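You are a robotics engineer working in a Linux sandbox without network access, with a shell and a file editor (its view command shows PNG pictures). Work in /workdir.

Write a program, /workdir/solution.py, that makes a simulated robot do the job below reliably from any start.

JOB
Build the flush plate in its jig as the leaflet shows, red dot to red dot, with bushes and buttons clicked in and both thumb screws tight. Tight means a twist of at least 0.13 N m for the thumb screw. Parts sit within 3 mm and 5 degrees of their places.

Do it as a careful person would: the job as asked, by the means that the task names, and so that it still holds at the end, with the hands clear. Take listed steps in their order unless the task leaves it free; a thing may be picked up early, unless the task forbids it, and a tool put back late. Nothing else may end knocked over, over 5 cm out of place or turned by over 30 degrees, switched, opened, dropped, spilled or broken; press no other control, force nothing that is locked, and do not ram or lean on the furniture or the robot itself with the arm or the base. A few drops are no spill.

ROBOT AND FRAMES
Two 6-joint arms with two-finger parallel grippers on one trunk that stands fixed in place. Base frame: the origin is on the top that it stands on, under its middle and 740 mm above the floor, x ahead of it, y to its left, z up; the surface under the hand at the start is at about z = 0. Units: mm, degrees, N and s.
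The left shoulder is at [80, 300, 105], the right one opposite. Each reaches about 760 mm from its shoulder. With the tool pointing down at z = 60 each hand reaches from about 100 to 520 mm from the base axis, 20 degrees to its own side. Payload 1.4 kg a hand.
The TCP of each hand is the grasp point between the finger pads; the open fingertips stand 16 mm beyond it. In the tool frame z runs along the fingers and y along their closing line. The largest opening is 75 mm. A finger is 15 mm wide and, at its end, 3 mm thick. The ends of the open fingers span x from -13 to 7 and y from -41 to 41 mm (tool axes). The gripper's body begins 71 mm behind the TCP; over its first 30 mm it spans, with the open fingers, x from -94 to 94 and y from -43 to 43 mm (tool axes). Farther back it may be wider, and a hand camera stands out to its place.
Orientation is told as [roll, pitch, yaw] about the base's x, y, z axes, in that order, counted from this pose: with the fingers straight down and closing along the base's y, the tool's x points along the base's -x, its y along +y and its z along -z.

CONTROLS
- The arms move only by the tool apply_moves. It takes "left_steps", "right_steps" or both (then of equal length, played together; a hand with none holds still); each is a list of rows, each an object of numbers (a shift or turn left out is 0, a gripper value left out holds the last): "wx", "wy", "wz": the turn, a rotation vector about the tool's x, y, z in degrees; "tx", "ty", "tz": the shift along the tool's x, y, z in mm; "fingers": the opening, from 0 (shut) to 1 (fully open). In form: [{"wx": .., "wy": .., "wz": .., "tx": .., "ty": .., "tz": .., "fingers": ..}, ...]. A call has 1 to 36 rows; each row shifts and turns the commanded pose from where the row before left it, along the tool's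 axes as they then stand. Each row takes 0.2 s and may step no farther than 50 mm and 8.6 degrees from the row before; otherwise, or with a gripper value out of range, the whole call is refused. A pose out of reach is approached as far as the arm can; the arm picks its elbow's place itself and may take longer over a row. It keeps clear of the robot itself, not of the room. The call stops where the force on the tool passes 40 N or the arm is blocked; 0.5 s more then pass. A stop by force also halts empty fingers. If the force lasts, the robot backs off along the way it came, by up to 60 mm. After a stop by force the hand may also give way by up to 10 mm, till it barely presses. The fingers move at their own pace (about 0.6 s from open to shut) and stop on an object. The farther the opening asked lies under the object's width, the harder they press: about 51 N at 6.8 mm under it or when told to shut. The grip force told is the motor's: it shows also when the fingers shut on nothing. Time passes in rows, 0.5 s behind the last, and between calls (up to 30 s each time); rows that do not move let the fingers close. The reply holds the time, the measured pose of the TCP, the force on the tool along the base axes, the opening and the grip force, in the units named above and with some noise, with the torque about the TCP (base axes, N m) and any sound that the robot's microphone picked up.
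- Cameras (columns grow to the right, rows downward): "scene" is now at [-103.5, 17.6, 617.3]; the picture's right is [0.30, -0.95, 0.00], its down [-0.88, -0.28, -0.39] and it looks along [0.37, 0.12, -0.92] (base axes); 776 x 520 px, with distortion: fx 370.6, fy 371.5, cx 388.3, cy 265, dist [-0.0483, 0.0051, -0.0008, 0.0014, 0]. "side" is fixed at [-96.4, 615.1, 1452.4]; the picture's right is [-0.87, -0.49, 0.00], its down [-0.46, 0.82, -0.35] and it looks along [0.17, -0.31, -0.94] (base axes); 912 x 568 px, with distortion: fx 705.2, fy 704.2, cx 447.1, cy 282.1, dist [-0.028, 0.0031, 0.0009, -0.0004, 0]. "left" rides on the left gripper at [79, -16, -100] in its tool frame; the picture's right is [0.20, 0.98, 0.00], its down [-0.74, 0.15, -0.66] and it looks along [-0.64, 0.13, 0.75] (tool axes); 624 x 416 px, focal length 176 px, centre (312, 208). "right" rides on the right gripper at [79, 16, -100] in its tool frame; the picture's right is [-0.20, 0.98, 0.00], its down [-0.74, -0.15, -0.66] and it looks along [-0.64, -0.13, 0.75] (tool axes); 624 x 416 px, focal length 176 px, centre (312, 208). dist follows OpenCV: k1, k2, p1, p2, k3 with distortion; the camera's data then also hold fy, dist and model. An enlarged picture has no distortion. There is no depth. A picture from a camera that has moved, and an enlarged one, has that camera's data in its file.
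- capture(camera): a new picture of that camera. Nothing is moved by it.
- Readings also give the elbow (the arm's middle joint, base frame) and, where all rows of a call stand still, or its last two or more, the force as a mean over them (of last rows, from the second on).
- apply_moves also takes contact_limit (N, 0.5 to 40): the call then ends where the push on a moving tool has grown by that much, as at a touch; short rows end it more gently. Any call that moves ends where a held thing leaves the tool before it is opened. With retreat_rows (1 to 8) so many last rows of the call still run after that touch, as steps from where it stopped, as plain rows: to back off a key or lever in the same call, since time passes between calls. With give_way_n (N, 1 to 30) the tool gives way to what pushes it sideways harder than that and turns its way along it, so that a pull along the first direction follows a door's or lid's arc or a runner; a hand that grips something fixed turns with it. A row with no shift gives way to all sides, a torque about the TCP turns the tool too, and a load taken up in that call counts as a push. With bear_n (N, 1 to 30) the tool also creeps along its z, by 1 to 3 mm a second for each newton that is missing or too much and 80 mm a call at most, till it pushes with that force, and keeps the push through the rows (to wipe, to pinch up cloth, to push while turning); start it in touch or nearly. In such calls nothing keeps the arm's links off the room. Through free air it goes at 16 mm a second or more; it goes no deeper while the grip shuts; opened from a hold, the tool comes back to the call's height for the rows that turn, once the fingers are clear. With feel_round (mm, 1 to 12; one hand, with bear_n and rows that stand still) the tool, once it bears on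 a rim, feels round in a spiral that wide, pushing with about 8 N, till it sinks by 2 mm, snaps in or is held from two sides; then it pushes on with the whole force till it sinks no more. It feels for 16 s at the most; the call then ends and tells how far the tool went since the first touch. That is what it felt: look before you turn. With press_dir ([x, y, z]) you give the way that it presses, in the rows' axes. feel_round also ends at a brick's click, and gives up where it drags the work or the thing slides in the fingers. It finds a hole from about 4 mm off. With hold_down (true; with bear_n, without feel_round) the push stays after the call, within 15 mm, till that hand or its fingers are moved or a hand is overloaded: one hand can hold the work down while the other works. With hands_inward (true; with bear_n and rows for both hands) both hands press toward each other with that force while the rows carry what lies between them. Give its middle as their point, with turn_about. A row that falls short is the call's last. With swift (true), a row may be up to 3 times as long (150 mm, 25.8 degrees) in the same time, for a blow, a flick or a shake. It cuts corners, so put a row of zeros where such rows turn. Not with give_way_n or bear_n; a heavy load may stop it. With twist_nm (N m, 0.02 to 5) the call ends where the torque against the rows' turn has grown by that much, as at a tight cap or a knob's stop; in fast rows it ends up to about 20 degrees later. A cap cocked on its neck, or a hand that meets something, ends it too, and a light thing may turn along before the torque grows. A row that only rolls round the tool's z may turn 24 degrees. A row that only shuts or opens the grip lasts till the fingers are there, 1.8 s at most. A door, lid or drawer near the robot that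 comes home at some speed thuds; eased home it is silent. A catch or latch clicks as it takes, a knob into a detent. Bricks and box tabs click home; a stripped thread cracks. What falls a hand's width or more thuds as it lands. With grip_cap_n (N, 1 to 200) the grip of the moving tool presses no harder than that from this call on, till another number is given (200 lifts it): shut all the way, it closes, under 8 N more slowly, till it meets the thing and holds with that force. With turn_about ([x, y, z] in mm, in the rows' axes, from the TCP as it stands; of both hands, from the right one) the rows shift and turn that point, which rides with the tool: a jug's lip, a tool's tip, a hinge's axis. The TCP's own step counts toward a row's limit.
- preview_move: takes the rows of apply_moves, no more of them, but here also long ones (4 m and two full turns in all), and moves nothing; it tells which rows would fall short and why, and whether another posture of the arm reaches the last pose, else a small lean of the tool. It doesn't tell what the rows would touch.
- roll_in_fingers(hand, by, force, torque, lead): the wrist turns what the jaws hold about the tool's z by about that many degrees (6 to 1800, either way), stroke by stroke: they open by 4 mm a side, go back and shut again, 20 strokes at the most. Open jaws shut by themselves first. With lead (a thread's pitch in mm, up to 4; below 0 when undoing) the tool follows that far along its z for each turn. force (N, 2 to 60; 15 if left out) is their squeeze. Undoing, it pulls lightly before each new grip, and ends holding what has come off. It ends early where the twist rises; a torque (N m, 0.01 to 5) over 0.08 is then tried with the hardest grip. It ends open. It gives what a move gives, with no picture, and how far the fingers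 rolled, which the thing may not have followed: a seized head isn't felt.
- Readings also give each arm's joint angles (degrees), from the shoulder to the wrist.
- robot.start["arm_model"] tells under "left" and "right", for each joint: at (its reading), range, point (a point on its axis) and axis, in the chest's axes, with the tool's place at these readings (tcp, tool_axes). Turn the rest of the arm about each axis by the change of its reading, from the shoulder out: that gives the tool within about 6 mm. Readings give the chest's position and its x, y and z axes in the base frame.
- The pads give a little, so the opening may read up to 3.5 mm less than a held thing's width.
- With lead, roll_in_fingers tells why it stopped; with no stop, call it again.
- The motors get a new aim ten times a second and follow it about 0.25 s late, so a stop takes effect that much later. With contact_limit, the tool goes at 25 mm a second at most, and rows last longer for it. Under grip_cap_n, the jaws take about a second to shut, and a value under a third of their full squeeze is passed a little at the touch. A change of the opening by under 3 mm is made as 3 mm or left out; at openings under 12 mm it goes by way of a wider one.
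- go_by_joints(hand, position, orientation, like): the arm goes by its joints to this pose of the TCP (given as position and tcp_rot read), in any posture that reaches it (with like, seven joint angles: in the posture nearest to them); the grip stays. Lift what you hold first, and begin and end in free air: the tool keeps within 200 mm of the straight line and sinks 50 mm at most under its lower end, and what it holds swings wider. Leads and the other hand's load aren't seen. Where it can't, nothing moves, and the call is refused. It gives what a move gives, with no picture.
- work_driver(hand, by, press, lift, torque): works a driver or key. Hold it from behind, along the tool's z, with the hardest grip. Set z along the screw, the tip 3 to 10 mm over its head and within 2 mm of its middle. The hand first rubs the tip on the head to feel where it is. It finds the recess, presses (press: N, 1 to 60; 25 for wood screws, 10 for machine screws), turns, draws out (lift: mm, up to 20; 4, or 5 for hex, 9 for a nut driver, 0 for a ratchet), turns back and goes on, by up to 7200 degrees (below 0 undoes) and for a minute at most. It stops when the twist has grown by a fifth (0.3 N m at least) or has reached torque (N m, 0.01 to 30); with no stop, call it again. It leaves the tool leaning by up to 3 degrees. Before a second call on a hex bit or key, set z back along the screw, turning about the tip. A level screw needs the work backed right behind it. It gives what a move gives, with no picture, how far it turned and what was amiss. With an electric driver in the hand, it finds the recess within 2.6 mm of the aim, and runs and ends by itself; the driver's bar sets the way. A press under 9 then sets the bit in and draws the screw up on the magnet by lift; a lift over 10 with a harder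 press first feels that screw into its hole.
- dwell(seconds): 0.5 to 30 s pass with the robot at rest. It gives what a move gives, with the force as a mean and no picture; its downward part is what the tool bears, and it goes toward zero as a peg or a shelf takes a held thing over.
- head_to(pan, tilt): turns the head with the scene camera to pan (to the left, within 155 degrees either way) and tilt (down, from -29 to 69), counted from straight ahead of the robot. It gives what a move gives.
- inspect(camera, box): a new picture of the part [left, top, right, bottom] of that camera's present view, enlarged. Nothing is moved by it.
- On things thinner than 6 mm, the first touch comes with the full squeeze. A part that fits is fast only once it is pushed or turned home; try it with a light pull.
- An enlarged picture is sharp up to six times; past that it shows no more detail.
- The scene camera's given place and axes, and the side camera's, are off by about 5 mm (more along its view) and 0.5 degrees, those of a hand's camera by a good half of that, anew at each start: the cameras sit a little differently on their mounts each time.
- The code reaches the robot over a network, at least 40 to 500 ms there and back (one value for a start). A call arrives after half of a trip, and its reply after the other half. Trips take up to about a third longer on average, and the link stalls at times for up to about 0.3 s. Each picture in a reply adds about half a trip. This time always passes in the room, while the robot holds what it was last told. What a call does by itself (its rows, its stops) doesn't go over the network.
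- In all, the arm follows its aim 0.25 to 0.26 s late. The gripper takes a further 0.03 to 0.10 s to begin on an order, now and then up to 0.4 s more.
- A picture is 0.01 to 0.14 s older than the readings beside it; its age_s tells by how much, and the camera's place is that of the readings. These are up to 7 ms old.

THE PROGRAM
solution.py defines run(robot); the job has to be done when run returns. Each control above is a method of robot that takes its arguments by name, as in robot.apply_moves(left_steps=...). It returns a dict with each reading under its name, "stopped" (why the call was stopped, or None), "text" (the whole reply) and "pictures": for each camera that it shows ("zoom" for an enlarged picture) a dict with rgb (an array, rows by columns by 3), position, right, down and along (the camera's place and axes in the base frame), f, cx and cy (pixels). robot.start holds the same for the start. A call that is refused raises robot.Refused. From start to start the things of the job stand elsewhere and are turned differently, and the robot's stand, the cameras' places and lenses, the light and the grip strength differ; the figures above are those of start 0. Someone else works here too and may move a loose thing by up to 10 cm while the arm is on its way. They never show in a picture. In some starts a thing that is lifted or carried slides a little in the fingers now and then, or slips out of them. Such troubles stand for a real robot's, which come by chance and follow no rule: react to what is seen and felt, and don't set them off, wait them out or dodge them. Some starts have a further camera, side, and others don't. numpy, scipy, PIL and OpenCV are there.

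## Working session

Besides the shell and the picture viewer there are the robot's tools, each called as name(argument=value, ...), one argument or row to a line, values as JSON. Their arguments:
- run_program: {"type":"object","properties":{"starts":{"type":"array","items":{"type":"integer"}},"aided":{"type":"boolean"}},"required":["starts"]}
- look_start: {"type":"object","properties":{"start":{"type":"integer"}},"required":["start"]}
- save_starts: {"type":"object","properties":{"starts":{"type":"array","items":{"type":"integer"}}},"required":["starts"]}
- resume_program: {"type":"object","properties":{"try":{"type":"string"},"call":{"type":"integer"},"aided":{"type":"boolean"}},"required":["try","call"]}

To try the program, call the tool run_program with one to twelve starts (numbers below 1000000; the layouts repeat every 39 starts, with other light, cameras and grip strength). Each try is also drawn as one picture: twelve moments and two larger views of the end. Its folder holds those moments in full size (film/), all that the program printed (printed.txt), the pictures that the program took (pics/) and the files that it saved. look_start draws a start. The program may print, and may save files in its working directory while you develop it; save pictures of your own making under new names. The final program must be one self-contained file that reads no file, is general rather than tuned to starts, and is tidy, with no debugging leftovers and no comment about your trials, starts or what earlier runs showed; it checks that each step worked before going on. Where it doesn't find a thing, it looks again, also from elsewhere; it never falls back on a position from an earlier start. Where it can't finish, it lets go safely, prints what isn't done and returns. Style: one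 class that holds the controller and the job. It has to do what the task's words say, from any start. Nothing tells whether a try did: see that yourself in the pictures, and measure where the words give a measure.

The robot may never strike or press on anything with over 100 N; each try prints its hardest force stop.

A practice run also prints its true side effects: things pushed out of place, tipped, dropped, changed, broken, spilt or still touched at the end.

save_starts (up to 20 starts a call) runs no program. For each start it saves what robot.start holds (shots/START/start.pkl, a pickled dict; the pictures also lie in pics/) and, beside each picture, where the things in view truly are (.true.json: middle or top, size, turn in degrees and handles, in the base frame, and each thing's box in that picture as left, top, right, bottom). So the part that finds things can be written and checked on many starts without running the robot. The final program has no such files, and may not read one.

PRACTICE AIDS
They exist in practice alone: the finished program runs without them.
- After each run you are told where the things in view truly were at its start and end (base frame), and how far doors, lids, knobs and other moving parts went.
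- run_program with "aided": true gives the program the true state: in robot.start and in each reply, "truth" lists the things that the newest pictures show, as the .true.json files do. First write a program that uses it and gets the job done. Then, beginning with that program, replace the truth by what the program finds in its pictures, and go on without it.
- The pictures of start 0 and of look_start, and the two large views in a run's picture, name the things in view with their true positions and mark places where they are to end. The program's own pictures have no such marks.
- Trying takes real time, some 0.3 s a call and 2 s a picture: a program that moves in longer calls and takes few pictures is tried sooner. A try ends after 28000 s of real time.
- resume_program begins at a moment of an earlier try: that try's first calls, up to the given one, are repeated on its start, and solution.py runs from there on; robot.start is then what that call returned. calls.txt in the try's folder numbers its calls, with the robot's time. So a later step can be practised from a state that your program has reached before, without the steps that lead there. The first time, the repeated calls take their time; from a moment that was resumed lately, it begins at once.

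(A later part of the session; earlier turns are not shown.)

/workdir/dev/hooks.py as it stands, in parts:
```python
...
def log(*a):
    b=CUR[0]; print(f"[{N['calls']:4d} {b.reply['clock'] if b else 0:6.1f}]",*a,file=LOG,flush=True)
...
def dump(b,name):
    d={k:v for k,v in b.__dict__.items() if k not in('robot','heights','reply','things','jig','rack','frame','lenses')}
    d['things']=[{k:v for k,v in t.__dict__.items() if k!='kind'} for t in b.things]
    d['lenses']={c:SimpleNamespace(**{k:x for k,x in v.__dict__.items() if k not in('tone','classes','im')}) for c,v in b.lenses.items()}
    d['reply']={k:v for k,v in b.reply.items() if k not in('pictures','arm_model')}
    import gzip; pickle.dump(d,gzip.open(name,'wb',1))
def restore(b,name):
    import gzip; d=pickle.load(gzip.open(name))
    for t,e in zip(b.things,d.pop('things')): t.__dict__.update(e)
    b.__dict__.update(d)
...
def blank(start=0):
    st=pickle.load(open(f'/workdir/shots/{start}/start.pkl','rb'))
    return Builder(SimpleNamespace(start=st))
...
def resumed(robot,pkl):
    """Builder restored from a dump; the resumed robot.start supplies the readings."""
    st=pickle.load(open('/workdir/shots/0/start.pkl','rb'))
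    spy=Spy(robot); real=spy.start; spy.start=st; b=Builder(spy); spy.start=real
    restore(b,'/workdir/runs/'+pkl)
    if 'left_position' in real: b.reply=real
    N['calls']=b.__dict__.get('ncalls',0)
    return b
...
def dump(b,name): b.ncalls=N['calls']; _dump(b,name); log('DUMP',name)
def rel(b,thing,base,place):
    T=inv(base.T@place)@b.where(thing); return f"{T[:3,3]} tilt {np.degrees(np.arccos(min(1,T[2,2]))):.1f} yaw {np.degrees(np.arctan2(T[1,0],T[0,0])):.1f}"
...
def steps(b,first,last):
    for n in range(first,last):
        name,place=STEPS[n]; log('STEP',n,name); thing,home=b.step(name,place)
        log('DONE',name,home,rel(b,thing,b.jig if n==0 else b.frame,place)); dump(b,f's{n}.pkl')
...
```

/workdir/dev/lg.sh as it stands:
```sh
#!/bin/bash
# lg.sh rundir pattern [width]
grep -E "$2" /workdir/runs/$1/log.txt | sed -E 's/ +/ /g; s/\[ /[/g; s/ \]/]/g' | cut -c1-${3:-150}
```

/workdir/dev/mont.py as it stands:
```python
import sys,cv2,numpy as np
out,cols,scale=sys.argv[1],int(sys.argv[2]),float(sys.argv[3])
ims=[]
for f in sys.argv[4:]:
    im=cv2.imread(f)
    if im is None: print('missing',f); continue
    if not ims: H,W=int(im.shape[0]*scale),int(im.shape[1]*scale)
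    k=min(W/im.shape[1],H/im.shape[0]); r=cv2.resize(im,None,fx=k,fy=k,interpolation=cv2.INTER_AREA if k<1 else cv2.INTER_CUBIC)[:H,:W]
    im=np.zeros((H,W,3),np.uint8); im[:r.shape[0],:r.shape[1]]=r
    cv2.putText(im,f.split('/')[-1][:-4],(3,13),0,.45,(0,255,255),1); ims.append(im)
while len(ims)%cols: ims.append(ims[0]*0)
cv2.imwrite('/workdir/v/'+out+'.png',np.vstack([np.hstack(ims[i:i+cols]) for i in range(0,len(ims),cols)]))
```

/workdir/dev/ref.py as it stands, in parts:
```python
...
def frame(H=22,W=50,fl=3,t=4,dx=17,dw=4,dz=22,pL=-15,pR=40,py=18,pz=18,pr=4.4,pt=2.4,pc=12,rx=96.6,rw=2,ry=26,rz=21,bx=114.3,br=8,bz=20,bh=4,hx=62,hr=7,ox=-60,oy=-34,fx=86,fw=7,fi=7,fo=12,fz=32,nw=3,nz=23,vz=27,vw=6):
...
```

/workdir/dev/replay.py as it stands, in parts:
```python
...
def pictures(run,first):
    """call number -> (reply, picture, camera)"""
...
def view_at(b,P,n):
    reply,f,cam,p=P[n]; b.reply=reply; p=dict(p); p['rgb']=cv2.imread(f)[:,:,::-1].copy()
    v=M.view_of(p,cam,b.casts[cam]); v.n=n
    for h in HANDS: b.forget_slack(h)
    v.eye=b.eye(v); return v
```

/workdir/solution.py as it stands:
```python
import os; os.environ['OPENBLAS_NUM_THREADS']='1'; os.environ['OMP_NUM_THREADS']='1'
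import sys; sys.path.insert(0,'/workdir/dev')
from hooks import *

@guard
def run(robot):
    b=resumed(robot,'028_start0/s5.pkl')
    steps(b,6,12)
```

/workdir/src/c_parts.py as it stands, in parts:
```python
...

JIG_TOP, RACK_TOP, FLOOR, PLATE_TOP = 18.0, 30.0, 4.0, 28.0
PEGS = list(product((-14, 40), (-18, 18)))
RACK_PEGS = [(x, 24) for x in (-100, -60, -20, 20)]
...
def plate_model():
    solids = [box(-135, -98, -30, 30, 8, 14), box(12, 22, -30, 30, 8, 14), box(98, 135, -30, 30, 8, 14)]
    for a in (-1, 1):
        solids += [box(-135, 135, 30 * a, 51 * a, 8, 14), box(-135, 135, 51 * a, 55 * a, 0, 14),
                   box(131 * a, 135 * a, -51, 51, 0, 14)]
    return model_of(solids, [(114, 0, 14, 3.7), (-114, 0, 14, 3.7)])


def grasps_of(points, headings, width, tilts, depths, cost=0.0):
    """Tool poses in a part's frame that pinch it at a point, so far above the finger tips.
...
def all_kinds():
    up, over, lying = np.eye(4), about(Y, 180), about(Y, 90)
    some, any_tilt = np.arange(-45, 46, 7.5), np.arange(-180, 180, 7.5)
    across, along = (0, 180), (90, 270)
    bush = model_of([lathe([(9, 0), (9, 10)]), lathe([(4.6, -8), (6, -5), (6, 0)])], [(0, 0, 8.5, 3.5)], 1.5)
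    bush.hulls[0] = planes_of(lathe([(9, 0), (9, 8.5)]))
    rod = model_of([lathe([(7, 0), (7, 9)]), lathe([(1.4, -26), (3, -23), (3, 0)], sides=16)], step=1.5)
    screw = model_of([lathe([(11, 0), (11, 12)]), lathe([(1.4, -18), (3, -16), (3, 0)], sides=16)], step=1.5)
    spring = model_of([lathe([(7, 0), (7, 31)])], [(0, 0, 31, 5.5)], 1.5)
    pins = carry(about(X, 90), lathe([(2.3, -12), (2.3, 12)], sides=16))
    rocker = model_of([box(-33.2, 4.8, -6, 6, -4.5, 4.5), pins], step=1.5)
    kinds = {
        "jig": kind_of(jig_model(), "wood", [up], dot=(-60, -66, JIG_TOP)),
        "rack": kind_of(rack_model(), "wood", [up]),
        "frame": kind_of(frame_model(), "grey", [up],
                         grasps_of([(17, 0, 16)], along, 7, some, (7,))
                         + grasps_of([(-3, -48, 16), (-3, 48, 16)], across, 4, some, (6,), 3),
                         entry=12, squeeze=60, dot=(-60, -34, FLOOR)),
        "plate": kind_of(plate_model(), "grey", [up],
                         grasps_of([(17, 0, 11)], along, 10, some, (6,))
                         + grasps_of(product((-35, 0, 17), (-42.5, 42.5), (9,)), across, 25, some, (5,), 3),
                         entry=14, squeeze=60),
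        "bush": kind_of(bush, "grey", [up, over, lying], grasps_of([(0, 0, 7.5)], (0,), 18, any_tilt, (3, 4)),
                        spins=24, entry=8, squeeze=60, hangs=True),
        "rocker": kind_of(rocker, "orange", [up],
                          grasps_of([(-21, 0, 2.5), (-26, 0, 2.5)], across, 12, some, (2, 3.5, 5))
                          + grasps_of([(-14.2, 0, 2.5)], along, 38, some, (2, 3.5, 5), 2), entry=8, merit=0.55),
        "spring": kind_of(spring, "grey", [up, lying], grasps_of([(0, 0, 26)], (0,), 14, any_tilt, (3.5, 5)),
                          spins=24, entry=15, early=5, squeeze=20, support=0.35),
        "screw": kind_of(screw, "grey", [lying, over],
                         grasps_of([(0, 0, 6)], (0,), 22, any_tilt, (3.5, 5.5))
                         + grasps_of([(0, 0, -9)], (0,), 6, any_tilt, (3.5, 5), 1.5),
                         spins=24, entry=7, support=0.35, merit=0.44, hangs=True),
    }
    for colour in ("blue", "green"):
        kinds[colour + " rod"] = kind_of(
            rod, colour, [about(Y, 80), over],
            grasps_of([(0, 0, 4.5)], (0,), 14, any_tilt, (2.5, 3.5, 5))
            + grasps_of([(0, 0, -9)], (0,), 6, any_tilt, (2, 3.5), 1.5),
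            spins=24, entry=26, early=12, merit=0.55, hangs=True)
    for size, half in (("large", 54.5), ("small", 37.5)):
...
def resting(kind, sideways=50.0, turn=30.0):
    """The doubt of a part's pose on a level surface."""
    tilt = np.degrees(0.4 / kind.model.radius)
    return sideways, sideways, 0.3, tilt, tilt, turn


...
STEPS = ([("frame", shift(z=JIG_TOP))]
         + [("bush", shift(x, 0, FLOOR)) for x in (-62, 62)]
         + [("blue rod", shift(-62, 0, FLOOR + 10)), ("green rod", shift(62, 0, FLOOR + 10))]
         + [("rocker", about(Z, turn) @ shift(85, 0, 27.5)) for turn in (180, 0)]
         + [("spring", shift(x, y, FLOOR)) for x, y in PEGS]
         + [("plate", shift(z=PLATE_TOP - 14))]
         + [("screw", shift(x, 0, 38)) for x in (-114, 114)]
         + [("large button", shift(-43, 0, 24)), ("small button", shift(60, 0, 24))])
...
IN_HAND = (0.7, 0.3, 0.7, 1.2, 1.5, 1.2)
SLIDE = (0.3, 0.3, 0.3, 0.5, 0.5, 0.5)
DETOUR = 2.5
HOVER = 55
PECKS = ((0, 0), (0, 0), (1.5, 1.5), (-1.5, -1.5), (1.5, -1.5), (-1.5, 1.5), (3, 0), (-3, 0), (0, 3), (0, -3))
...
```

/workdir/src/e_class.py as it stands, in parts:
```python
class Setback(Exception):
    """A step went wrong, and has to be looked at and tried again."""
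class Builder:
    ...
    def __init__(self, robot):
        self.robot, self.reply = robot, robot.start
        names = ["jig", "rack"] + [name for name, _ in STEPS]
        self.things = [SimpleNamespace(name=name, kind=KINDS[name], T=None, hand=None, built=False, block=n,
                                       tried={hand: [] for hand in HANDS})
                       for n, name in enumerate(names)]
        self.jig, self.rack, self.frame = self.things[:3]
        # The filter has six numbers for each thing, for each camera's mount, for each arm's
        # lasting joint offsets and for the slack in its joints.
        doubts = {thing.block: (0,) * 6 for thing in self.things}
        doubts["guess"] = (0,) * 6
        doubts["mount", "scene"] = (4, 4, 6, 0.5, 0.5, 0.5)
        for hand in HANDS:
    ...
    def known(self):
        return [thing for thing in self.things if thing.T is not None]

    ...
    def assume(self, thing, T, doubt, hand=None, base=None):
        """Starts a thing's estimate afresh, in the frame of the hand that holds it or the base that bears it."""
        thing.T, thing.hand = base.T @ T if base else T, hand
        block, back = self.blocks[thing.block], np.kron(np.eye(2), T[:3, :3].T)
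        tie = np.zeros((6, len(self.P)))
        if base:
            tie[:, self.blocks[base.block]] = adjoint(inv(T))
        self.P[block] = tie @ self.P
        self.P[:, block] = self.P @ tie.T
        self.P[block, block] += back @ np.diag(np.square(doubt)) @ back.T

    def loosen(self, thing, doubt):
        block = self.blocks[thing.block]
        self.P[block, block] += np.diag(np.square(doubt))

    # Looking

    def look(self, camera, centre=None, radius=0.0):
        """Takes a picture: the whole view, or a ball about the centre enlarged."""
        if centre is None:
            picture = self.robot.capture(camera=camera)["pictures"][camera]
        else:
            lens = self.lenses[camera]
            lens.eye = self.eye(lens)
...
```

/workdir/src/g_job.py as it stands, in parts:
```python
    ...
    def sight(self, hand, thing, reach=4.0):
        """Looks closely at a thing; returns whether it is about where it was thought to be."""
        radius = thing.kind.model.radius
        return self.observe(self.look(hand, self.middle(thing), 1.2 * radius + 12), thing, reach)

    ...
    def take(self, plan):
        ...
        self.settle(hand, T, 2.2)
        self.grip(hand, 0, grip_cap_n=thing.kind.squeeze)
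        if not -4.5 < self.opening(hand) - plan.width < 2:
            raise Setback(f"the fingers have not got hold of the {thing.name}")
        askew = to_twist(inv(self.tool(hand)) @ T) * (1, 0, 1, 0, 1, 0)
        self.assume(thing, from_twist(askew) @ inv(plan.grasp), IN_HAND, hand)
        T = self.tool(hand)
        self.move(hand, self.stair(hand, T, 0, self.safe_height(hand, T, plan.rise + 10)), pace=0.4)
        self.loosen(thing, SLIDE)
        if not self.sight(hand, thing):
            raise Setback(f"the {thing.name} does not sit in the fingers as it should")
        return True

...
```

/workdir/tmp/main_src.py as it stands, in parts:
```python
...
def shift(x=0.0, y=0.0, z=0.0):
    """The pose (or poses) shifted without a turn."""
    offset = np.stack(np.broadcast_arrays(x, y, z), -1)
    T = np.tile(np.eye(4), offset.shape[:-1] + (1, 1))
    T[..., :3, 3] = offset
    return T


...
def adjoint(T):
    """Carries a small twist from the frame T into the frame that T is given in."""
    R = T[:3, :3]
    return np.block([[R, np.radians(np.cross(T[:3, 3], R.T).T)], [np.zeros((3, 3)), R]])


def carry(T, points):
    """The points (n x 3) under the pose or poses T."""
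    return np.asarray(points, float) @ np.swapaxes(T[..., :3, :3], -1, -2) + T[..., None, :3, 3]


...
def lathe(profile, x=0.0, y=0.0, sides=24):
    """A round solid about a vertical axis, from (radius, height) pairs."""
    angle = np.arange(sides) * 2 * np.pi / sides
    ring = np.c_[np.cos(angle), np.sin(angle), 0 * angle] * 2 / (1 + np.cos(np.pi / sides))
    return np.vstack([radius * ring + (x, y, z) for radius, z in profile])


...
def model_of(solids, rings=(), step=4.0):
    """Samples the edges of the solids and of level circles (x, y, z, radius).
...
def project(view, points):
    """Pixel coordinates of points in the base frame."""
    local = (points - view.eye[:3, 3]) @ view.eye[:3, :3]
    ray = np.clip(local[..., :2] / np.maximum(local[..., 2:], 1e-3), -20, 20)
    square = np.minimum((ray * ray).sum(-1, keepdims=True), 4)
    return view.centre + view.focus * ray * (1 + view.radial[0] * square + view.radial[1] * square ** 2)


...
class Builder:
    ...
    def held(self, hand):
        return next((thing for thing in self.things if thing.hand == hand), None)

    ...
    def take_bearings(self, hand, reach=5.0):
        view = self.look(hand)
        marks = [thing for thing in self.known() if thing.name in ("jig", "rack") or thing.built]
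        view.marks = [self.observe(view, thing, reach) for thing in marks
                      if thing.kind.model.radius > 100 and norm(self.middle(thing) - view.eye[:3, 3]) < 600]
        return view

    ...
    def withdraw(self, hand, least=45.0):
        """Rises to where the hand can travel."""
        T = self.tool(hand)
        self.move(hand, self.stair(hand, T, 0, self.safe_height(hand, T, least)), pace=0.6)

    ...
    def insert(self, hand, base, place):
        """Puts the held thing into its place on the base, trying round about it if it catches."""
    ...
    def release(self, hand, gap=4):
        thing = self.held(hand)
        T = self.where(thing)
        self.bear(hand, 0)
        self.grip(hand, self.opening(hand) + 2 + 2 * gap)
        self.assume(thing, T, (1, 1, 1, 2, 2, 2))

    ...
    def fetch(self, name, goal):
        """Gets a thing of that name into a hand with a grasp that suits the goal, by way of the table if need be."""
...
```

View /workdir/v/out.png

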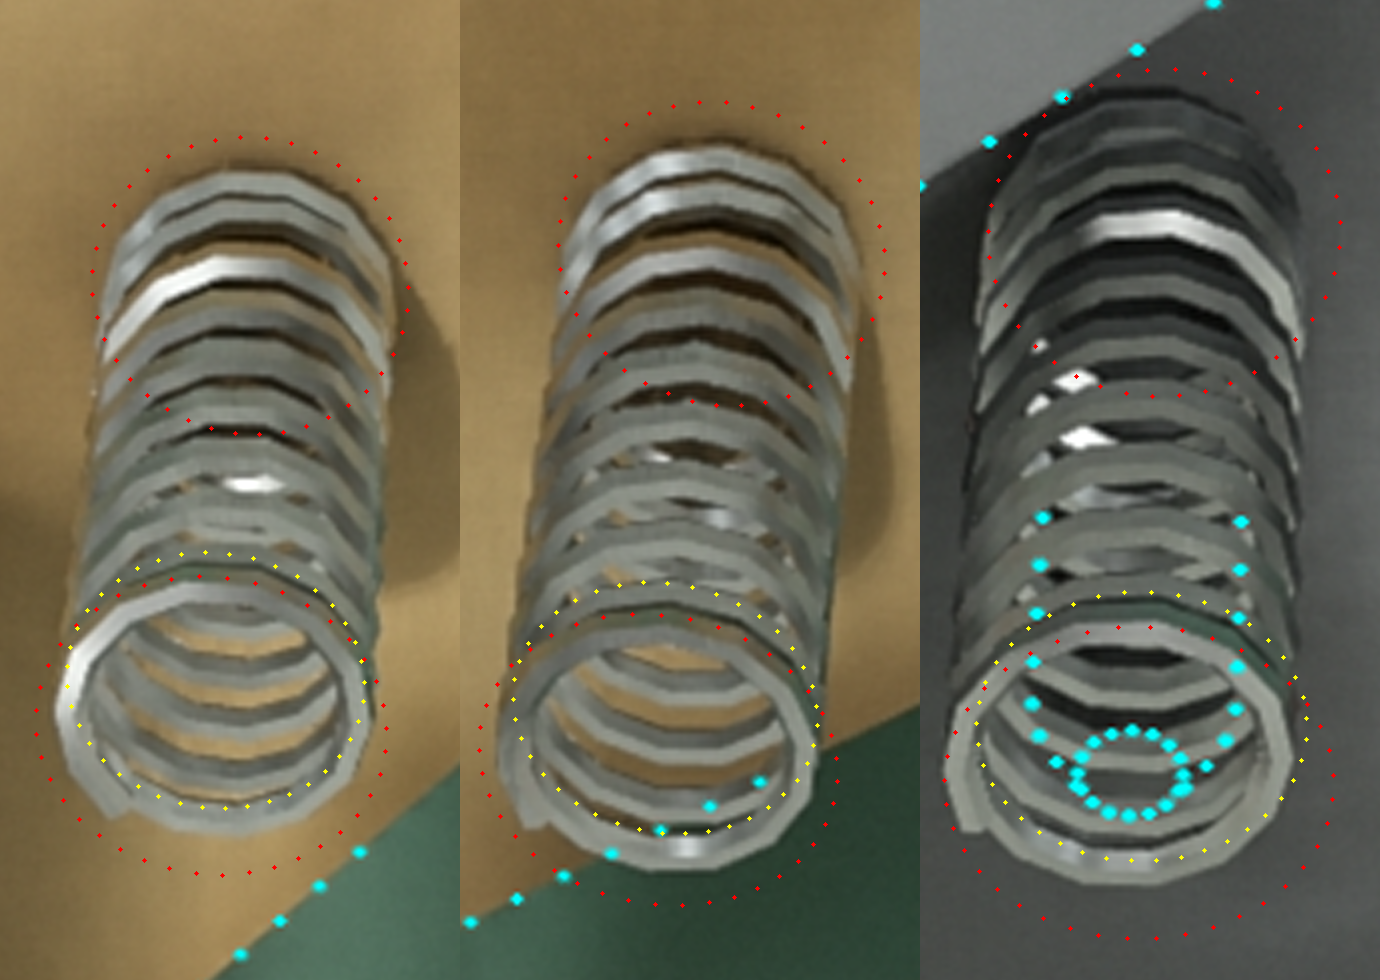

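```bash
cd /workdir; python - <<'E'
p='src/c_parts.py'; s=open(p).read()
s=s.replace("spring = model_of([lathe([(7, 0), (7, 31)])], [(0, 0, 31, 5.5)], 1.5)","spring = model_of([lathe([(5.8, 0), (6.3, 1.2), (6.3, 29.4)])], [(0, 0, 29.6, 5)], 1.5)")
s=s.replace("SLIDE = (0.3, 0.3, 0.3, 0.5, 0.5, 0.5)\n","SLIDE = (0.3, 0.3, 0.3, 0.5, 0.5, 0.5)\nNUDGE = (2, 2, 0, 0, 0, 0.7)\n")
open(p,'w').write(s)
p='src/e_class.py'; s=open(p).read()
s=s.replace("T=None, hand=None, built=False, block=n,\n                                       tried=","T=None, hand=None, base=None, built=False,\n                                       block=n, tried=")
s=s.replace("thing.T, thing.hand = base.T @ T if base else T, hand\n","thing.T, thing.hand, thing.base = base.T @ T if base else T, hand, base\n")
old=s[s.index("    def loosen("):s.index("    # Looking")]
new='''    def loosen(self, thing, doubt):
        """Allows for a thing having shifted, together with what it bears."""
        spread = np.zeros((len(self.P), 6))
        for other in self.known():
            if other is thing or other.base is thing:
                spread[self.blocks[other.block]] = adjoint(inv(other.T) @ thing.T) * doubt
        self.P += spread @ spread.T

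'''
s=s.replace(old,new)
open(p,'w').write(s)
p='src/g_job.py'; s=open(p).read()
s=s.replace('''        self.loosen(thing, SLIDE)
        if not self.sight(hand, thing):
            raise Setback(f"the {thing.name} does not sit in the fingers''','''        self.loosen(thing, SLIDE)
        self.loosen(self.rack, NUDGE)
        if not self.sight(hand, thing):
            raise Setback(f"the {thing.name} does not sit in the fingers''')
open(p,'w').write(s)
E
cat dev/head.txt > solution.py; cat >> solution.py <<'E'

@guard
def run(robot):
    b=resumed(robot,'029_start0/s6.pkl')
    for t,(x,y) in zip([t for t in b.things if t.name=='spring'],RACK_PEGS): b.assume(t,shift(x,y,30),resting(t.kind,1,.1),base=b.rack)
    b.loosen(b.rack,NUDGE)
    steps(b,7,12)
E
```

```text
(no output)
```

resume_program(
  try="029_start0",
  call=351,
  aided=true,
)

```text
start 0: the program ran to its end; ended at 664 s after 133 calls; force stops 0; side effects: none; picture: runs/030_start0/film.png
truly, at the start (base frame, mm): back frame middle [219.0, 504.0, 16.0], turned 118.0 degrees; face plate middle [494.0, 569.0, 7.0], turned 56.0 degrees; blue push rod middle [393.0, -145.0, 5.0], turned 85.0 degrees; rocker middle [54.0, -149.0, 5.0], turned -70.0 degrees; green push rod middle [213.0, -129.0, 21.0], turned 71.0 degrees; rocker middle [574.0, -177.0, 5.0], turned 170.0 degrees; spring middle [289.0, -40.0, 45.0], turned -90.0 degrees; spring middle [289.0, -80.0, 45.0], turned -90.0 degrees; spring middle [289.0, -120.0, 45.0], turned -90.0 degrees; spring middle [289.0, -160.0, 45.0], turned -90.0 degrees; guide bush middle [422.0, 271.0, 9.0], turned -48.0 degrees; thumb screw middle [169.0, -257.0, 11.0], turned 120.0 degrees; large button middle [467.0, 41.0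, 8.0], turned -93.0 degrees; guide bush middle [356.0, -215.0, 9.0], turned 65.0 degrees; thumb screw middle [211.0, -327.0, 11.0], turned 93.0 degrees; small button middle [450.0, -74.0, 8.0], turned 94.0 degrees
truly, at the end (base frame, mm): back frame middle [294.0, 180.0, 34.0], turned -90.0 degrees; face plate middle [294.0, 180.0, 41.0], turned -90.0 degrees; blue push rod middle [295.0, 243.0, 24.0], turned 133.0 degrees; rocker middle [295.0, 109.0, 47.0], turned -90.0 degrees; green push rod middle [294.0, 119.0, 25.0], turned 129.0 degrees; rocker middle [295.0, 252.0, 46.0], turned 90.0 degrees; spring middle [276.0, 194.0, 37.0], turned -89.0 degrees; spring middle [313.0, 195.0, 37.0], turned -75.0 degrees; spring middle [276.0, 140.0, 37.0], turned -60.0 degrees; spring middle [313.0, 140.0, 37.0], turned -120.0 degrees; guide bush middle [294.0, 242.0, 23.0], turned -36.0 degrees; thumb screw middle [169.0, -257.0, 11.0], turned 120.0 degrees; large button middle [467.0, 41.0, 8.0], turned -93.0 degrees; guide bush middle [294.0, 119.0, 24.0], turned 64.0 degrees; thumb screw middle [211.0, -327.0, 11.0], turned 93.0 degrees; small button middle [450.0, -74.0, 8.0], turned 94.0 degrees
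cpu 9 calls 484
```

```bash
cd /workdir; dev/lg.sh 030_start0 "STEP|PLAN|SINK|DONE|SETBACK|TRUTH|see . (spring|plate)" 150 | head -90
```

```text
[351 489.7] STEP 7 spring
[351 489.7] PLAN spring [288.3 -44.7 30.8] tilt 0.2 yaw -90.6 left cost 0.6 rise 18 w 14 q [-48. 26. 87. 64. -7. 107.] tilt 8 
[355 499.8] see l spring OK sup 0.67 seen 1.00 chi 1.9 d [0.4 -0.1 1.2 -0.3 0.6 -0.] [290. -41.7 31.] tilt 0.7 yaw -91.2
[357 502.2] see l spring OK sup 0.71 seen 1.00 chi 2.3 d [1.1 0.7 2.9 0.1 -0.5 0.] [290. -41.6 31.] tilt 0.7 yaw -91.2
[364 510.7] see l spring held OK sup 0.76 seen 0.69 chi 3.4 d [-0.3 0.1 -0.5 -0.1 2.1 -1.2] [291.6 -41.5 61.3] tilt 2.5 yaw -92.1
[367 513.4] see l spring held OK sup 0.71 seen 0.69 chi 3.5 d [-0.1 -0.1 -0.4 -0.7 0.4 -0.3] [282.2 185.6 62.8] tilt 0.5 yaw -91.5
[367 513.4] TRUTH spring est-true [0.1 -1.3 1.] true tilt 3 est] tilt 0.5 yaw -91.5
[369 515.6] see l spring held OK sup 0.73 seen 0.67 chi 3.8 d [0.1 -0. 0. -0.1 0.2 0.8] [278.5 188.9 43.4] tilt 0.3 yaw -89.3
[369 515.6] TRUTH spring est-true [0.5 -1. 0.6] true tilt 3 est] tilt 0.3 yaw -89.3
[374 524.5] SINK spring True from [-0.6 0.8 16.7] to [-1.1 -0.8 2.] early 0.0
[379 528.1] see l spring OK sup 0.70 seen 1.00 chi 1.4 d [0.7 -0.1 1.5 0.5 0.6 1.7] [278. 188.6 23.2] tilt 0.8 yaw -88.9
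[379 528.1] DONE spring False [0.5 -0.2 1.3] tilt 0.8 yaw 1.7
[379 528.1] STEP 8 spring
[379 528.1] PLAN spring [289.4 -81.7 31.] tilt 0.2 yaw -91.1 left cost 0.5 rise 18 w 14 q [-48. 31. 82. 62. -14. 107.] tilt 15 
[382 531.9] see l spring OK sup 0.71 seen 1.00 chi 0.1 d [0.2 -0.3 0.1 -0.2 -0.1 -0.] [290.2 -82.5 31.] tilt 0.2 yaw -91.7
[384 534.6] see l spring OK sup 0.72 seen 1.00 chi 5.7 d [1. 0.8 2. -0.1 0.2 0.4] [290.3 -82.5 31.] tilt 0.2 yaw -91.7
[389 541.5] see l spring held OK sup 0.75 seen 0.67 chi 1.4 d [0.2 -0.3 -0.2 -0.8 1. -0.1] [290.8 -82.9 61.4] tilt 1.4 yaw -91.4
[392 544.3] see l spring held OK sup 0.75 seen 0.67 chi 2.7 d [-0.1 -0.1 -0.7 -0.1 -0.4 -0.] [319.3 184.3 63.7] tilt 1.8 yaw -75.4
[392 544.3] TRUTH spring est-true [0.1 -0.2 -0.1] true tilt 2 est] tilt 1.8 yaw -75.4
[394 546.5] see l spring held OK sup 0.77 seen 0.69 chi 0.2 d [0. 0. -0.1 0. -0.1 -0.] [313.3 188.4 43.2] tilt 0.5 yaw -75.9
[394 546.5] TRUTH spring est-true [0.3 -0.5 -0.6] true tilt 1 est] tilt 0.5 yaw -75.9
[400 553.5] SINK spring True from [-0.9 -0.1 16.6] to [-0.2 -0. 0.7] early 0.0
[405 557.2] see l spring OK sup 0.67 seen 1.00 chi 2.0 d [-0.5 0.6 2.1 0.5 0.8 -1.] [314.5 189.3 23.7] tilt 0.9 yaw -91.6
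[405 557.2] DONE spring False [-0.5 0.3 1.7] tilt 0.9 yaw -1.0
[405 557.2] STEP 9 spring
[405 557.2] PLAN spring [289.2 -122.4 31.1] tilt 0.2 yaw -91.7 left cost 0.7 rise 18 w 14 q [-52. 39. 70. 66. -14. 111.] tilt 15 
[408 561.0] see l spring OK sup 0.73 seen 1.00 chi 0.4 d [0.3 -0.3 0.1 -0.8 -0. -0.] [289.8 -122.5 31.1] tilt 0.6 yaw -91.7
[410 563.5] see l spring OK sup 0.72 seen 1.00 chi 3.2 d [1.1 -0.6 1.4 0. 0.2 0.1] [289.8 -122.5 31.1] tilt 0.6 yaw -91.7
[414 569.1] see l spring held OK sup 0.73 seen 0.69 chi 0.9 d [0.3 -0. 0.4 -0.3 0.9 -0.3] [289.3 -123.1 63.2] tilt 1.9 yaw -91.9
[417 572.0] see l spring held OK sup 0.69 seen 0.71 chi 0.3 d [0.1 -0. 0.1 -0.1 -0.1 -0.1] [279.5 132. 68.6] tilt 0.8 yaw -61.3
[417 572.0] TRUTH spring est-true [-0.7 -0.8 -0.1] true tilt 2 est] tilt 0.8 yaw -61.3
[419 574.2] see l spring held OK sup 0.72 seen 0.69 chi 0.5 d [-0. -0. 0. 0. -0.1 -0.2] [278.3 136.3 42.3] tilt 0.2 yaw -60.4
[419 574.2] TRUTH spring est-true [-0.7 -0.7 0.5] true tilt 1 est] tilt 0.2 yaw -60.4
[426 585.8] SINK spring True from [0. -0.5 17.3] to [-0.1 -1.7 1.6] early 0.0
[431 589.4] see l spring OK sup 0.77 seen 1.00 chi 0.6 d [1.1 0.2 -0.3 0.3 -0.2 -0.5] [277.8 134.2 21.7] tilt 0.4 yaw -91.0
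[431 589.4] DONE spring False [0.9 0.2 -0.4] tilt 0.3 yaw -0.5
[431 589.4] STEP 10 spring
[431 589.4] PLAN spring [288.8 -162.4 31.2] tilt 0.2 yaw -91.7 right cost 1.0 rise 18 w 14 q [26. -6. 123. 52. 20. 60.] tilt 22 
[435 598.7] see r spring OK sup 0.65 seen 0.93 chi 2.8 d [-0.6 -0.1 -0.1 0.2 2.3 0.] [287.4 -162.6 31.2] tilt 2.2 yaw -91.8
[437 601.1] see r spring OK sup 0.61 seen 0.91 chi 1.1 d [1.2 -1.2 0.1 -0.1 -0.1 -0.1] [287.2 -162.8 31.2] tilt 2.3 yaw -91.8
[443 608.8] see r spring held OK sup 0.61 seen 0.71 chi 3.0 d [-0.6 0.2 -0.2 -0.7 2.2 0.] [287.5 -162.3 60.9] tilt 4.4 yaw -92.4
[446 612.3] see r spring held OK sup 0.73 seen 0.69 chi 0.3 d [0. 0. 0. 0.3 -0. -0.2] [312.4 131. 65.8] tilt 0.9 yaw -121.1
[446 612.3] TRUTH spring est-true [0.3 0.3 -0.9] true tilt 5 est tilt 0.9 yaw -121.1
[448 614.7] see r spring held OK sup 0.74 seen 0.70 chi 2.0 d [0.1 -0. -0. 0.4 0.2 0.2] [313.6 135.5 42.] tilt 0.6 yaw -120.1
[448 614.7] TRUTH spring est-true [-0.6 -0.2 -0.8] true tilt 5 est tilt 0.6 yaw -120.1
[453 622.0] SINK spring True from [-0.6 -0.2 17.6] to [-0.2 1.3 0.2] early 0.0
[458 625.4] see r spring OK sup 0.64 seen 0.90 chi 3.2 d [0.1 1.3 1.8 2.7 2.8 0.2] [314.6 134.4 23.3] tilt 3.7 yaw -90.3
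[458 625.4] DONE spring False [0.2 0.9 1.3] tilt 3.8 yaw 0.3
[458 625.4] STEP 11 plate
[458 625.4] PLAN plate [495.2 564.5 -0.4] tilt 0.2 yaw 55.3 left cost 4.1 rise 6 w 10 q [42. 56. 50. 70. -14. 104.] tilt 15 
[462 634.9] see l plate OK sup 0.89 seen 0.88 chi 9.0 d [-0.1 -2.3 3.7 0.1 -0.5 -0.1] [495.4 563.6 -0.3] tilt 0.2 yaw 55.3
[464 637.2] see l plate OK sup 0.91 seen 0.88 chi 1.4 d [0.4 1.3 0.3 0.3 -0.2 -0.] [495.3 563.6 -0.3] tilt 0.3 yaw 55.3
[469 642.1] see l plate held OK sup 0.92 seen 0.85 chi 0.6 d [0. 0.6 -0. 0. -0.2 0.1] [492. 563.8 9.9] tilt 0.6 yaw 55.5
[472 648.1] see l plate held OK sup 0.90 seen 0.85 chi 0.1 d [0.1 0. -0. -0.1 -0. 0.] [302.8 179. 65.8] tilt 2.0 yaw -90.6
[472 648.1] TRUTH plate est-true [-0.4 -0.1 -0.6] true tilt 2 est] tilt 2.0 yaw -90.6
[474 650.4] see l plate held OK sup 0.89 seen 0.85 chi 0.1 d [0. 0. -0.1 -0. 0. 0.] [296.7 175.5 49.8] tilt 0.7 yaw -90.9
[474 650.4] TRUTH plate est-true [-0.3 -0.6 -0.6] true tilt 1 est] tilt 0.7 yaw -90.9
[479 659.9] SINK plate True from [-0.1 -0.4 14.6] to [-1.7 0.5 1.8] early 0.0
[484 663.4] see l plate OK sup 0.87 seen 0.89 chi 2.0 d [0.4 -1.2 1.9 -0.1 0.1 0.] [295. 174.6 33.6] tilt 0.0 yaw -90.5
[484 663.4] DONE plate False [0.3 -0.9 1.7] tilt 0.1 yaw 0.0
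```

View /workdir/runs/030_start0/film.png

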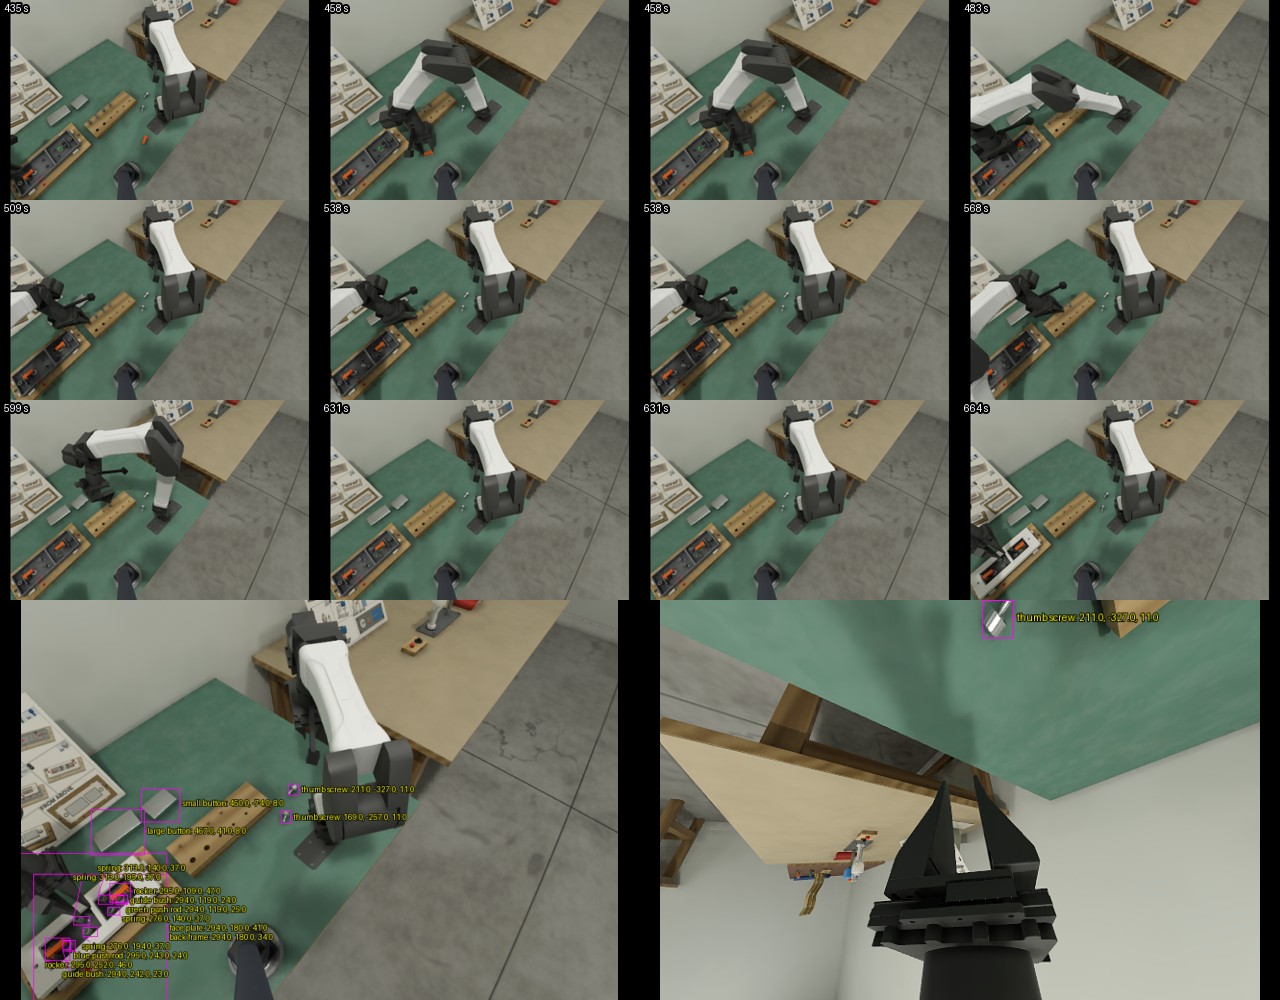

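```bash
cd /workdir; python dev/mont.py out 2 1.25 runs/030_start0/o/{0464,0474,0484,0483}.jpg
```

```text
(no output)
```

View /workdir/v/out.png

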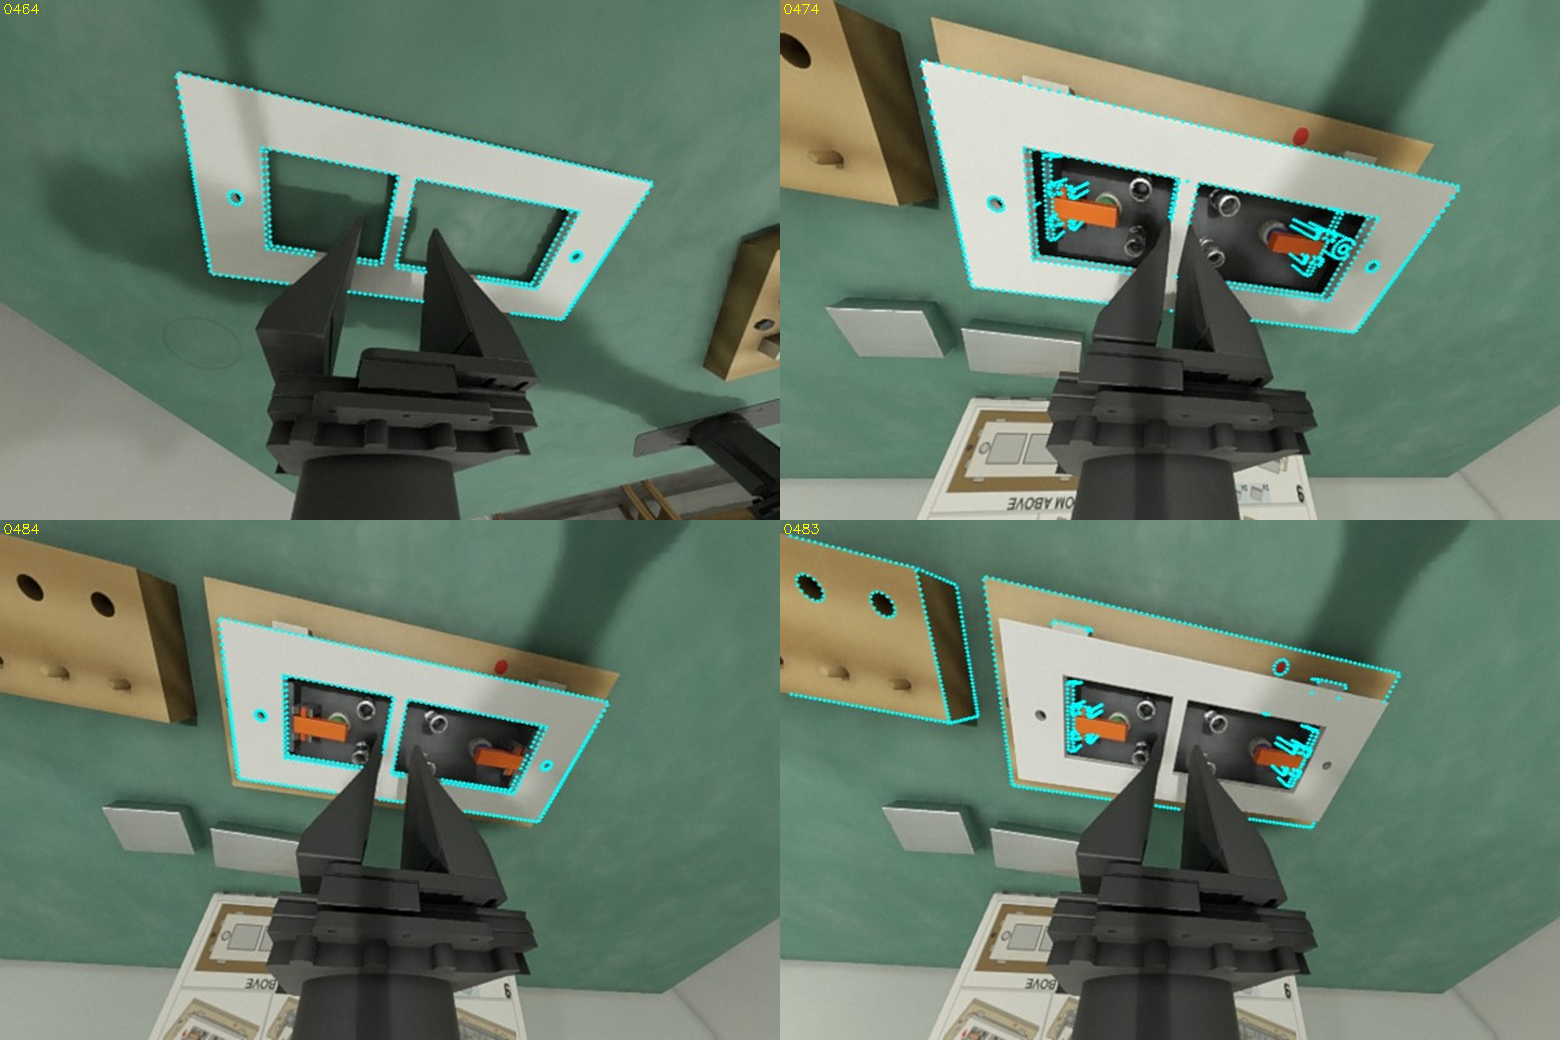

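```bash
cd /workdir; cat > tmp/pl.py <<'E'
import os; os.chdir('/workdir/tmp')
import sys; sys.path.insert(0,'/workdir/dev')
from replay import *
b=blank(); restore(b,'/workdir/runs/030_start0/s11.pkl'); P=pictures('030_start0',351)
v=view_at(b,P,484); t=[t for t in b.things if t.name=='plate'][0]; k=5
im=cv2.resize(v.im,None,fx=k,fy=k,interpolation=cv2.INTER_CUBIC)
for z,c in((14,(0,0,255)),(8,(0,255,255)),(6,(255,0,255))):
    pts=[(98,y,z) for y in range(-30,31,6)]+[(x,30,z) for x in range(22,99,6)]+[(x,-30,z) for x in range(22,99,6)]
    for u in project(v,carry(t.T,pts)): cv2.circle(im,tuple(np.round((u+.5)*k).astype(int)),2,c,-1)
cv2.imwrite('/workdir/v/out.png',im[560:1060,960:1660])
E
python tmp/pl.py
```

```text
(no output)
```

View /workdir/v/out.png

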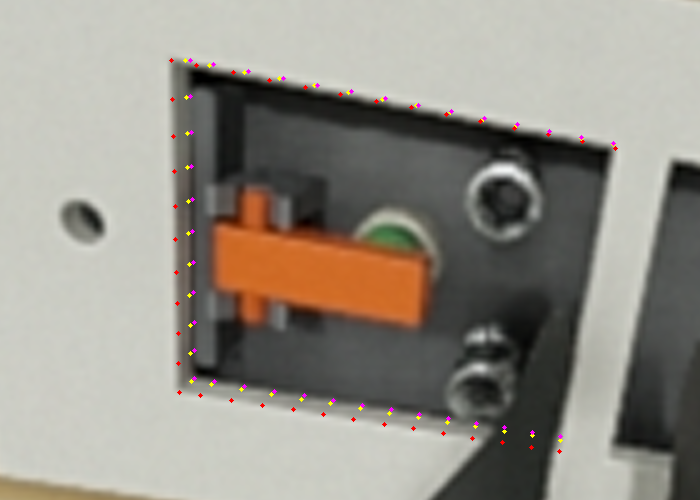

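```bash
cd /workdir; python - <<'E'
p='src/c_parts.py'; s=open(p).read()
s=s.replace("18.0, 30.0, 4.0, 28.0","18.0, 30.0, 4.0, 30.0")
s=s.replace("solids = [box(-135, -98, -30, 30, 8, 14), box(12, 22, -30, 30, 8, 14), box(98, 135, -30, 30, 8, 14)]","solids = [box(-135, -98, -30, 30, 6, 14), box(12, 22, -30, 30, 6, 14), box(98, 135, -30, 30, 6, 14)]")
s=s.replace("box(-135, 135, 30 * a, 51 * a, 8, 14)","box(-135, 135, 30 * a, 51 * a, 6, 14)")
s=s.replace('shift(x, 0, 38))','shift(x, 0, 40))').replace("spins=24, entry=7, support=0.35","spins=24, entry=8, support=0.35")
s=s.replace("grasps_of([(17, 0, 11)], along, 10, some, (6,))","grasps_of([(17, 0, 10)], along, 10, some, (5,))")
open(p,'w').write(s)
E
cat dev/head.txt > solution.py; cat >> solution.py <<'E'

@guard
def run(robot):
    b=resumed(robot,'030_start0/s11.pkl')
    name,place=STEPS[12]
    hand=b.fetch(name,b.frame.T@place); t=b.held(hand); dump(b,'held.pkl')
    b.insert(hand,b.frame,place)
    b.release(hand); b.withdraw(hand); b.take_bearings(hand); b.sight(hand,t)
    log('DONE',rel(b,t,b.frame,place)); dump(b,'in.pkl')
E
```

```text
(no output)
```

resume_program(
  try="030_start0",
  call=484,
  aided=true,
)

```text
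start 0: the program ran to its end; ended at 698 s after 23 calls; force stops 0; side effects: none; picture: runs/031_start0/film.png
truly, at the start (base frame, mm): back frame middle [219.0, 504.0, 16.0], turned 118.0 degrees; face plate middle [494.0, 569.0, 7.0], turned 56.0 degrees; blue push rod middle [393.0, -145.0, 5.0], turned 85.0 degrees; rocker middle [54.0, -149.0, 5.0], turned -70.0 degrees; green push rod middle [213.0, -129.0, 21.0], turned 71.0 degrees; rocker middle [574.0, -177.0, 5.0], turned 170.0 degrees; spring middle [289.0, -40.0, 45.0], turned -90.0 degrees; spring middle [289.0, -80.0, 45.0], turned -90.0 degrees; spring middle [289.0, -120.0, 45.0], turned -90.0 degrees; spring middle [289.0, -160.0, 45.0], turned -90.0 degrees; guide bush middle [422.0, 271.0, 9.0], turned -48.0 degrees; thumb screw middle [169.0, -257.0, 11.0], turned 120.0 degrees; large button middle [467.0, 41.0, 8.0], turned -93.0 degrees; guide bush middle [356.0, -215.0, 9.0], turned 65.0 degrees; thumb screw middle [211.0, -327.0, 11.0], turned 93.0 degrees; small button middle [450.0, -74.0, 8.0], turned 94.0 degrees
truly, at the end (base frame, mm): back frame middle [294.0, 179.0, 34.0], turned -90.0 degrees; face plate middle [294.0, 180.0, 41.0], turned -90.0 degrees; blue push rod middle [295.0, 242.0, 24.0], turned 133.0 degrees; rocker middle [295.0, 108.0, 47.0], turned -90.0 degrees; green push rod middle [294.0, 118.0, 25.0], turned 129.0 degrees; rocker middle [295.0, 251.0, 46.0], turned 90.0 degrees; spring middle [276.0, 193.0, 37.0], turned -89.0 degrees; spring middle [313.0, 194.0, 37.0], turned -75.0 degrees; spring middle [276.0, 139.0, 37.0], turned -61.0 degrees; spring middle [313.0, 139.0, 37.0], turned -119.0 degrees; guide bush middle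 [295.0, 241.0, 23.0], turned -36.0 degrees; thumb screw middle [295.0, 293.0, 51.0], turned -123.0 degrees; large button middle [467.0, 41.0, 8.0], turned -93.0 degrees; guide bush middle [294.0, 118.0, 24.0], turned 64.0 degrees; thumb screw middle [216.0, -325.0, 11.0], turned 3.0 degrees; small button middle [450.0, -74.0, 8.0], turned 94.0 degrees
cpu 4 calls 507
```

```bash
cd /workdir; dev/lg.sh 031_start0 "STEP|PLAN|SINK|DONE|SETBACK|TRUTH|DUMP|see . (screw|frame)|recog" 150 | head -60
```

```text
[484 664.5] PLAN screw [167.5 -263.5 11.] tilt 90.0 yaw -60.4 right cost 4.5 rise 6 w 22 q [-27. 10. 139. 63. 19. -28.] tilt 38 
[487 671.5] see r frame NO sup 0.00 seen 0.00 chi 0.0 d [0. 0. 0. 0. 0. 0.] [295.9 174.4 17.9] tilt 0.1 yaw -90.7
[488 671.5] see r screw OK sup 0.50 seen 1.00 chi 15.7 d [-3. -1.8 -0.7 0.9 0.2 -0.8] [166.7 -264.3 11.2] tilt 90.0 yaw -61.0
[490 673.9] see r screw OK sup 0.47 seen 1.00 chi 9.3 d [-1.3 -3. -1.5 0.5 0.5 -1.3] [166.5 -264.5 11.2] tilt 89.9 yaw -61.1
[494 679.6] see r screw held OK sup 0.78 seen 0.95 chi 3.5 d [-0.2 0.2 -1.3 -0.3 -0.2 0.7] [165.1 -263.6 34.6] tilt 89.5 yaw -60.9
[494 679.6] DUMP held.pkl
[496 686.6] see r frame OK sup 0.61 seen 0.17 chi 0.7 d [0.3 -0. 0.3 0. -0. -0.] [296. 174.4 17.9] tilt 0.1 yaw -90.7
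[497 686.6] see r frame OK sup 0.66 seen 0.25 chi 2.3 d [1.3 -0.4 0.2 -0.1 -0.2 -0.1] [296. 174.4 17.9] tilt 0.1 yaw -90.7
[497 686.6] see r screw held OK sup 0.65 seen 0.75 chi 1.4 d [0. 0.1 -0.4 0.2 -0. -0.] [304. 277.1 80.5] tilt 2.3 yaw 43.4
[497 686.6] TRUTH screw est-true [-1. -1.5 0.] true tilt 1 est 5] tilt 2.3 yaw 43.4
[499 689.0] see r frame OK sup 0.54 seen 0.23 chi 0.8 d [-1.3 0.2 1.3 0. 0.4 -0.1] [296. 174.4 17.9] tilt 0.1 yaw -90.7
[499 689.0] see r screw held OK sup 0.69 seen 0.75 chi 0.5 d [0.2 0. 0. 0. 0.1 0.] [299.3 288.3 70.4] tilt 0.5 yaw 44.1
[499 689.0] TRUTH screw est-true [-0.6 -1.2 -1.] true tilt 1 est 4] tilt 0.5 yaw 44.1
[502 693.3] SINK screw True from [0.5 1. 9.5] to [0.5 -1.1 -1.3] early 0.0
[506 696.8] see r frame OK sup 0.61 seen 0.19 chi 3.0 d [-1. 0.7 -1.5 -0.2 0.2 0.] [296. 174.4 17.9] tilt 0.1 yaw -90.7
[507 696.8] see r screw OK sup 0.54 seen 0.79 chi 4.0 d [0.3 0.9 -2.6 -0.3 1.2 0.2] [297.7 288.2 55.3] tilt 1.1 yaw 44.6
[507 696.8] DONE [0.2 0.4 -2.5] tilt 1.0 yaw 135.3
[507 696.8] DUMP in.pkl
```

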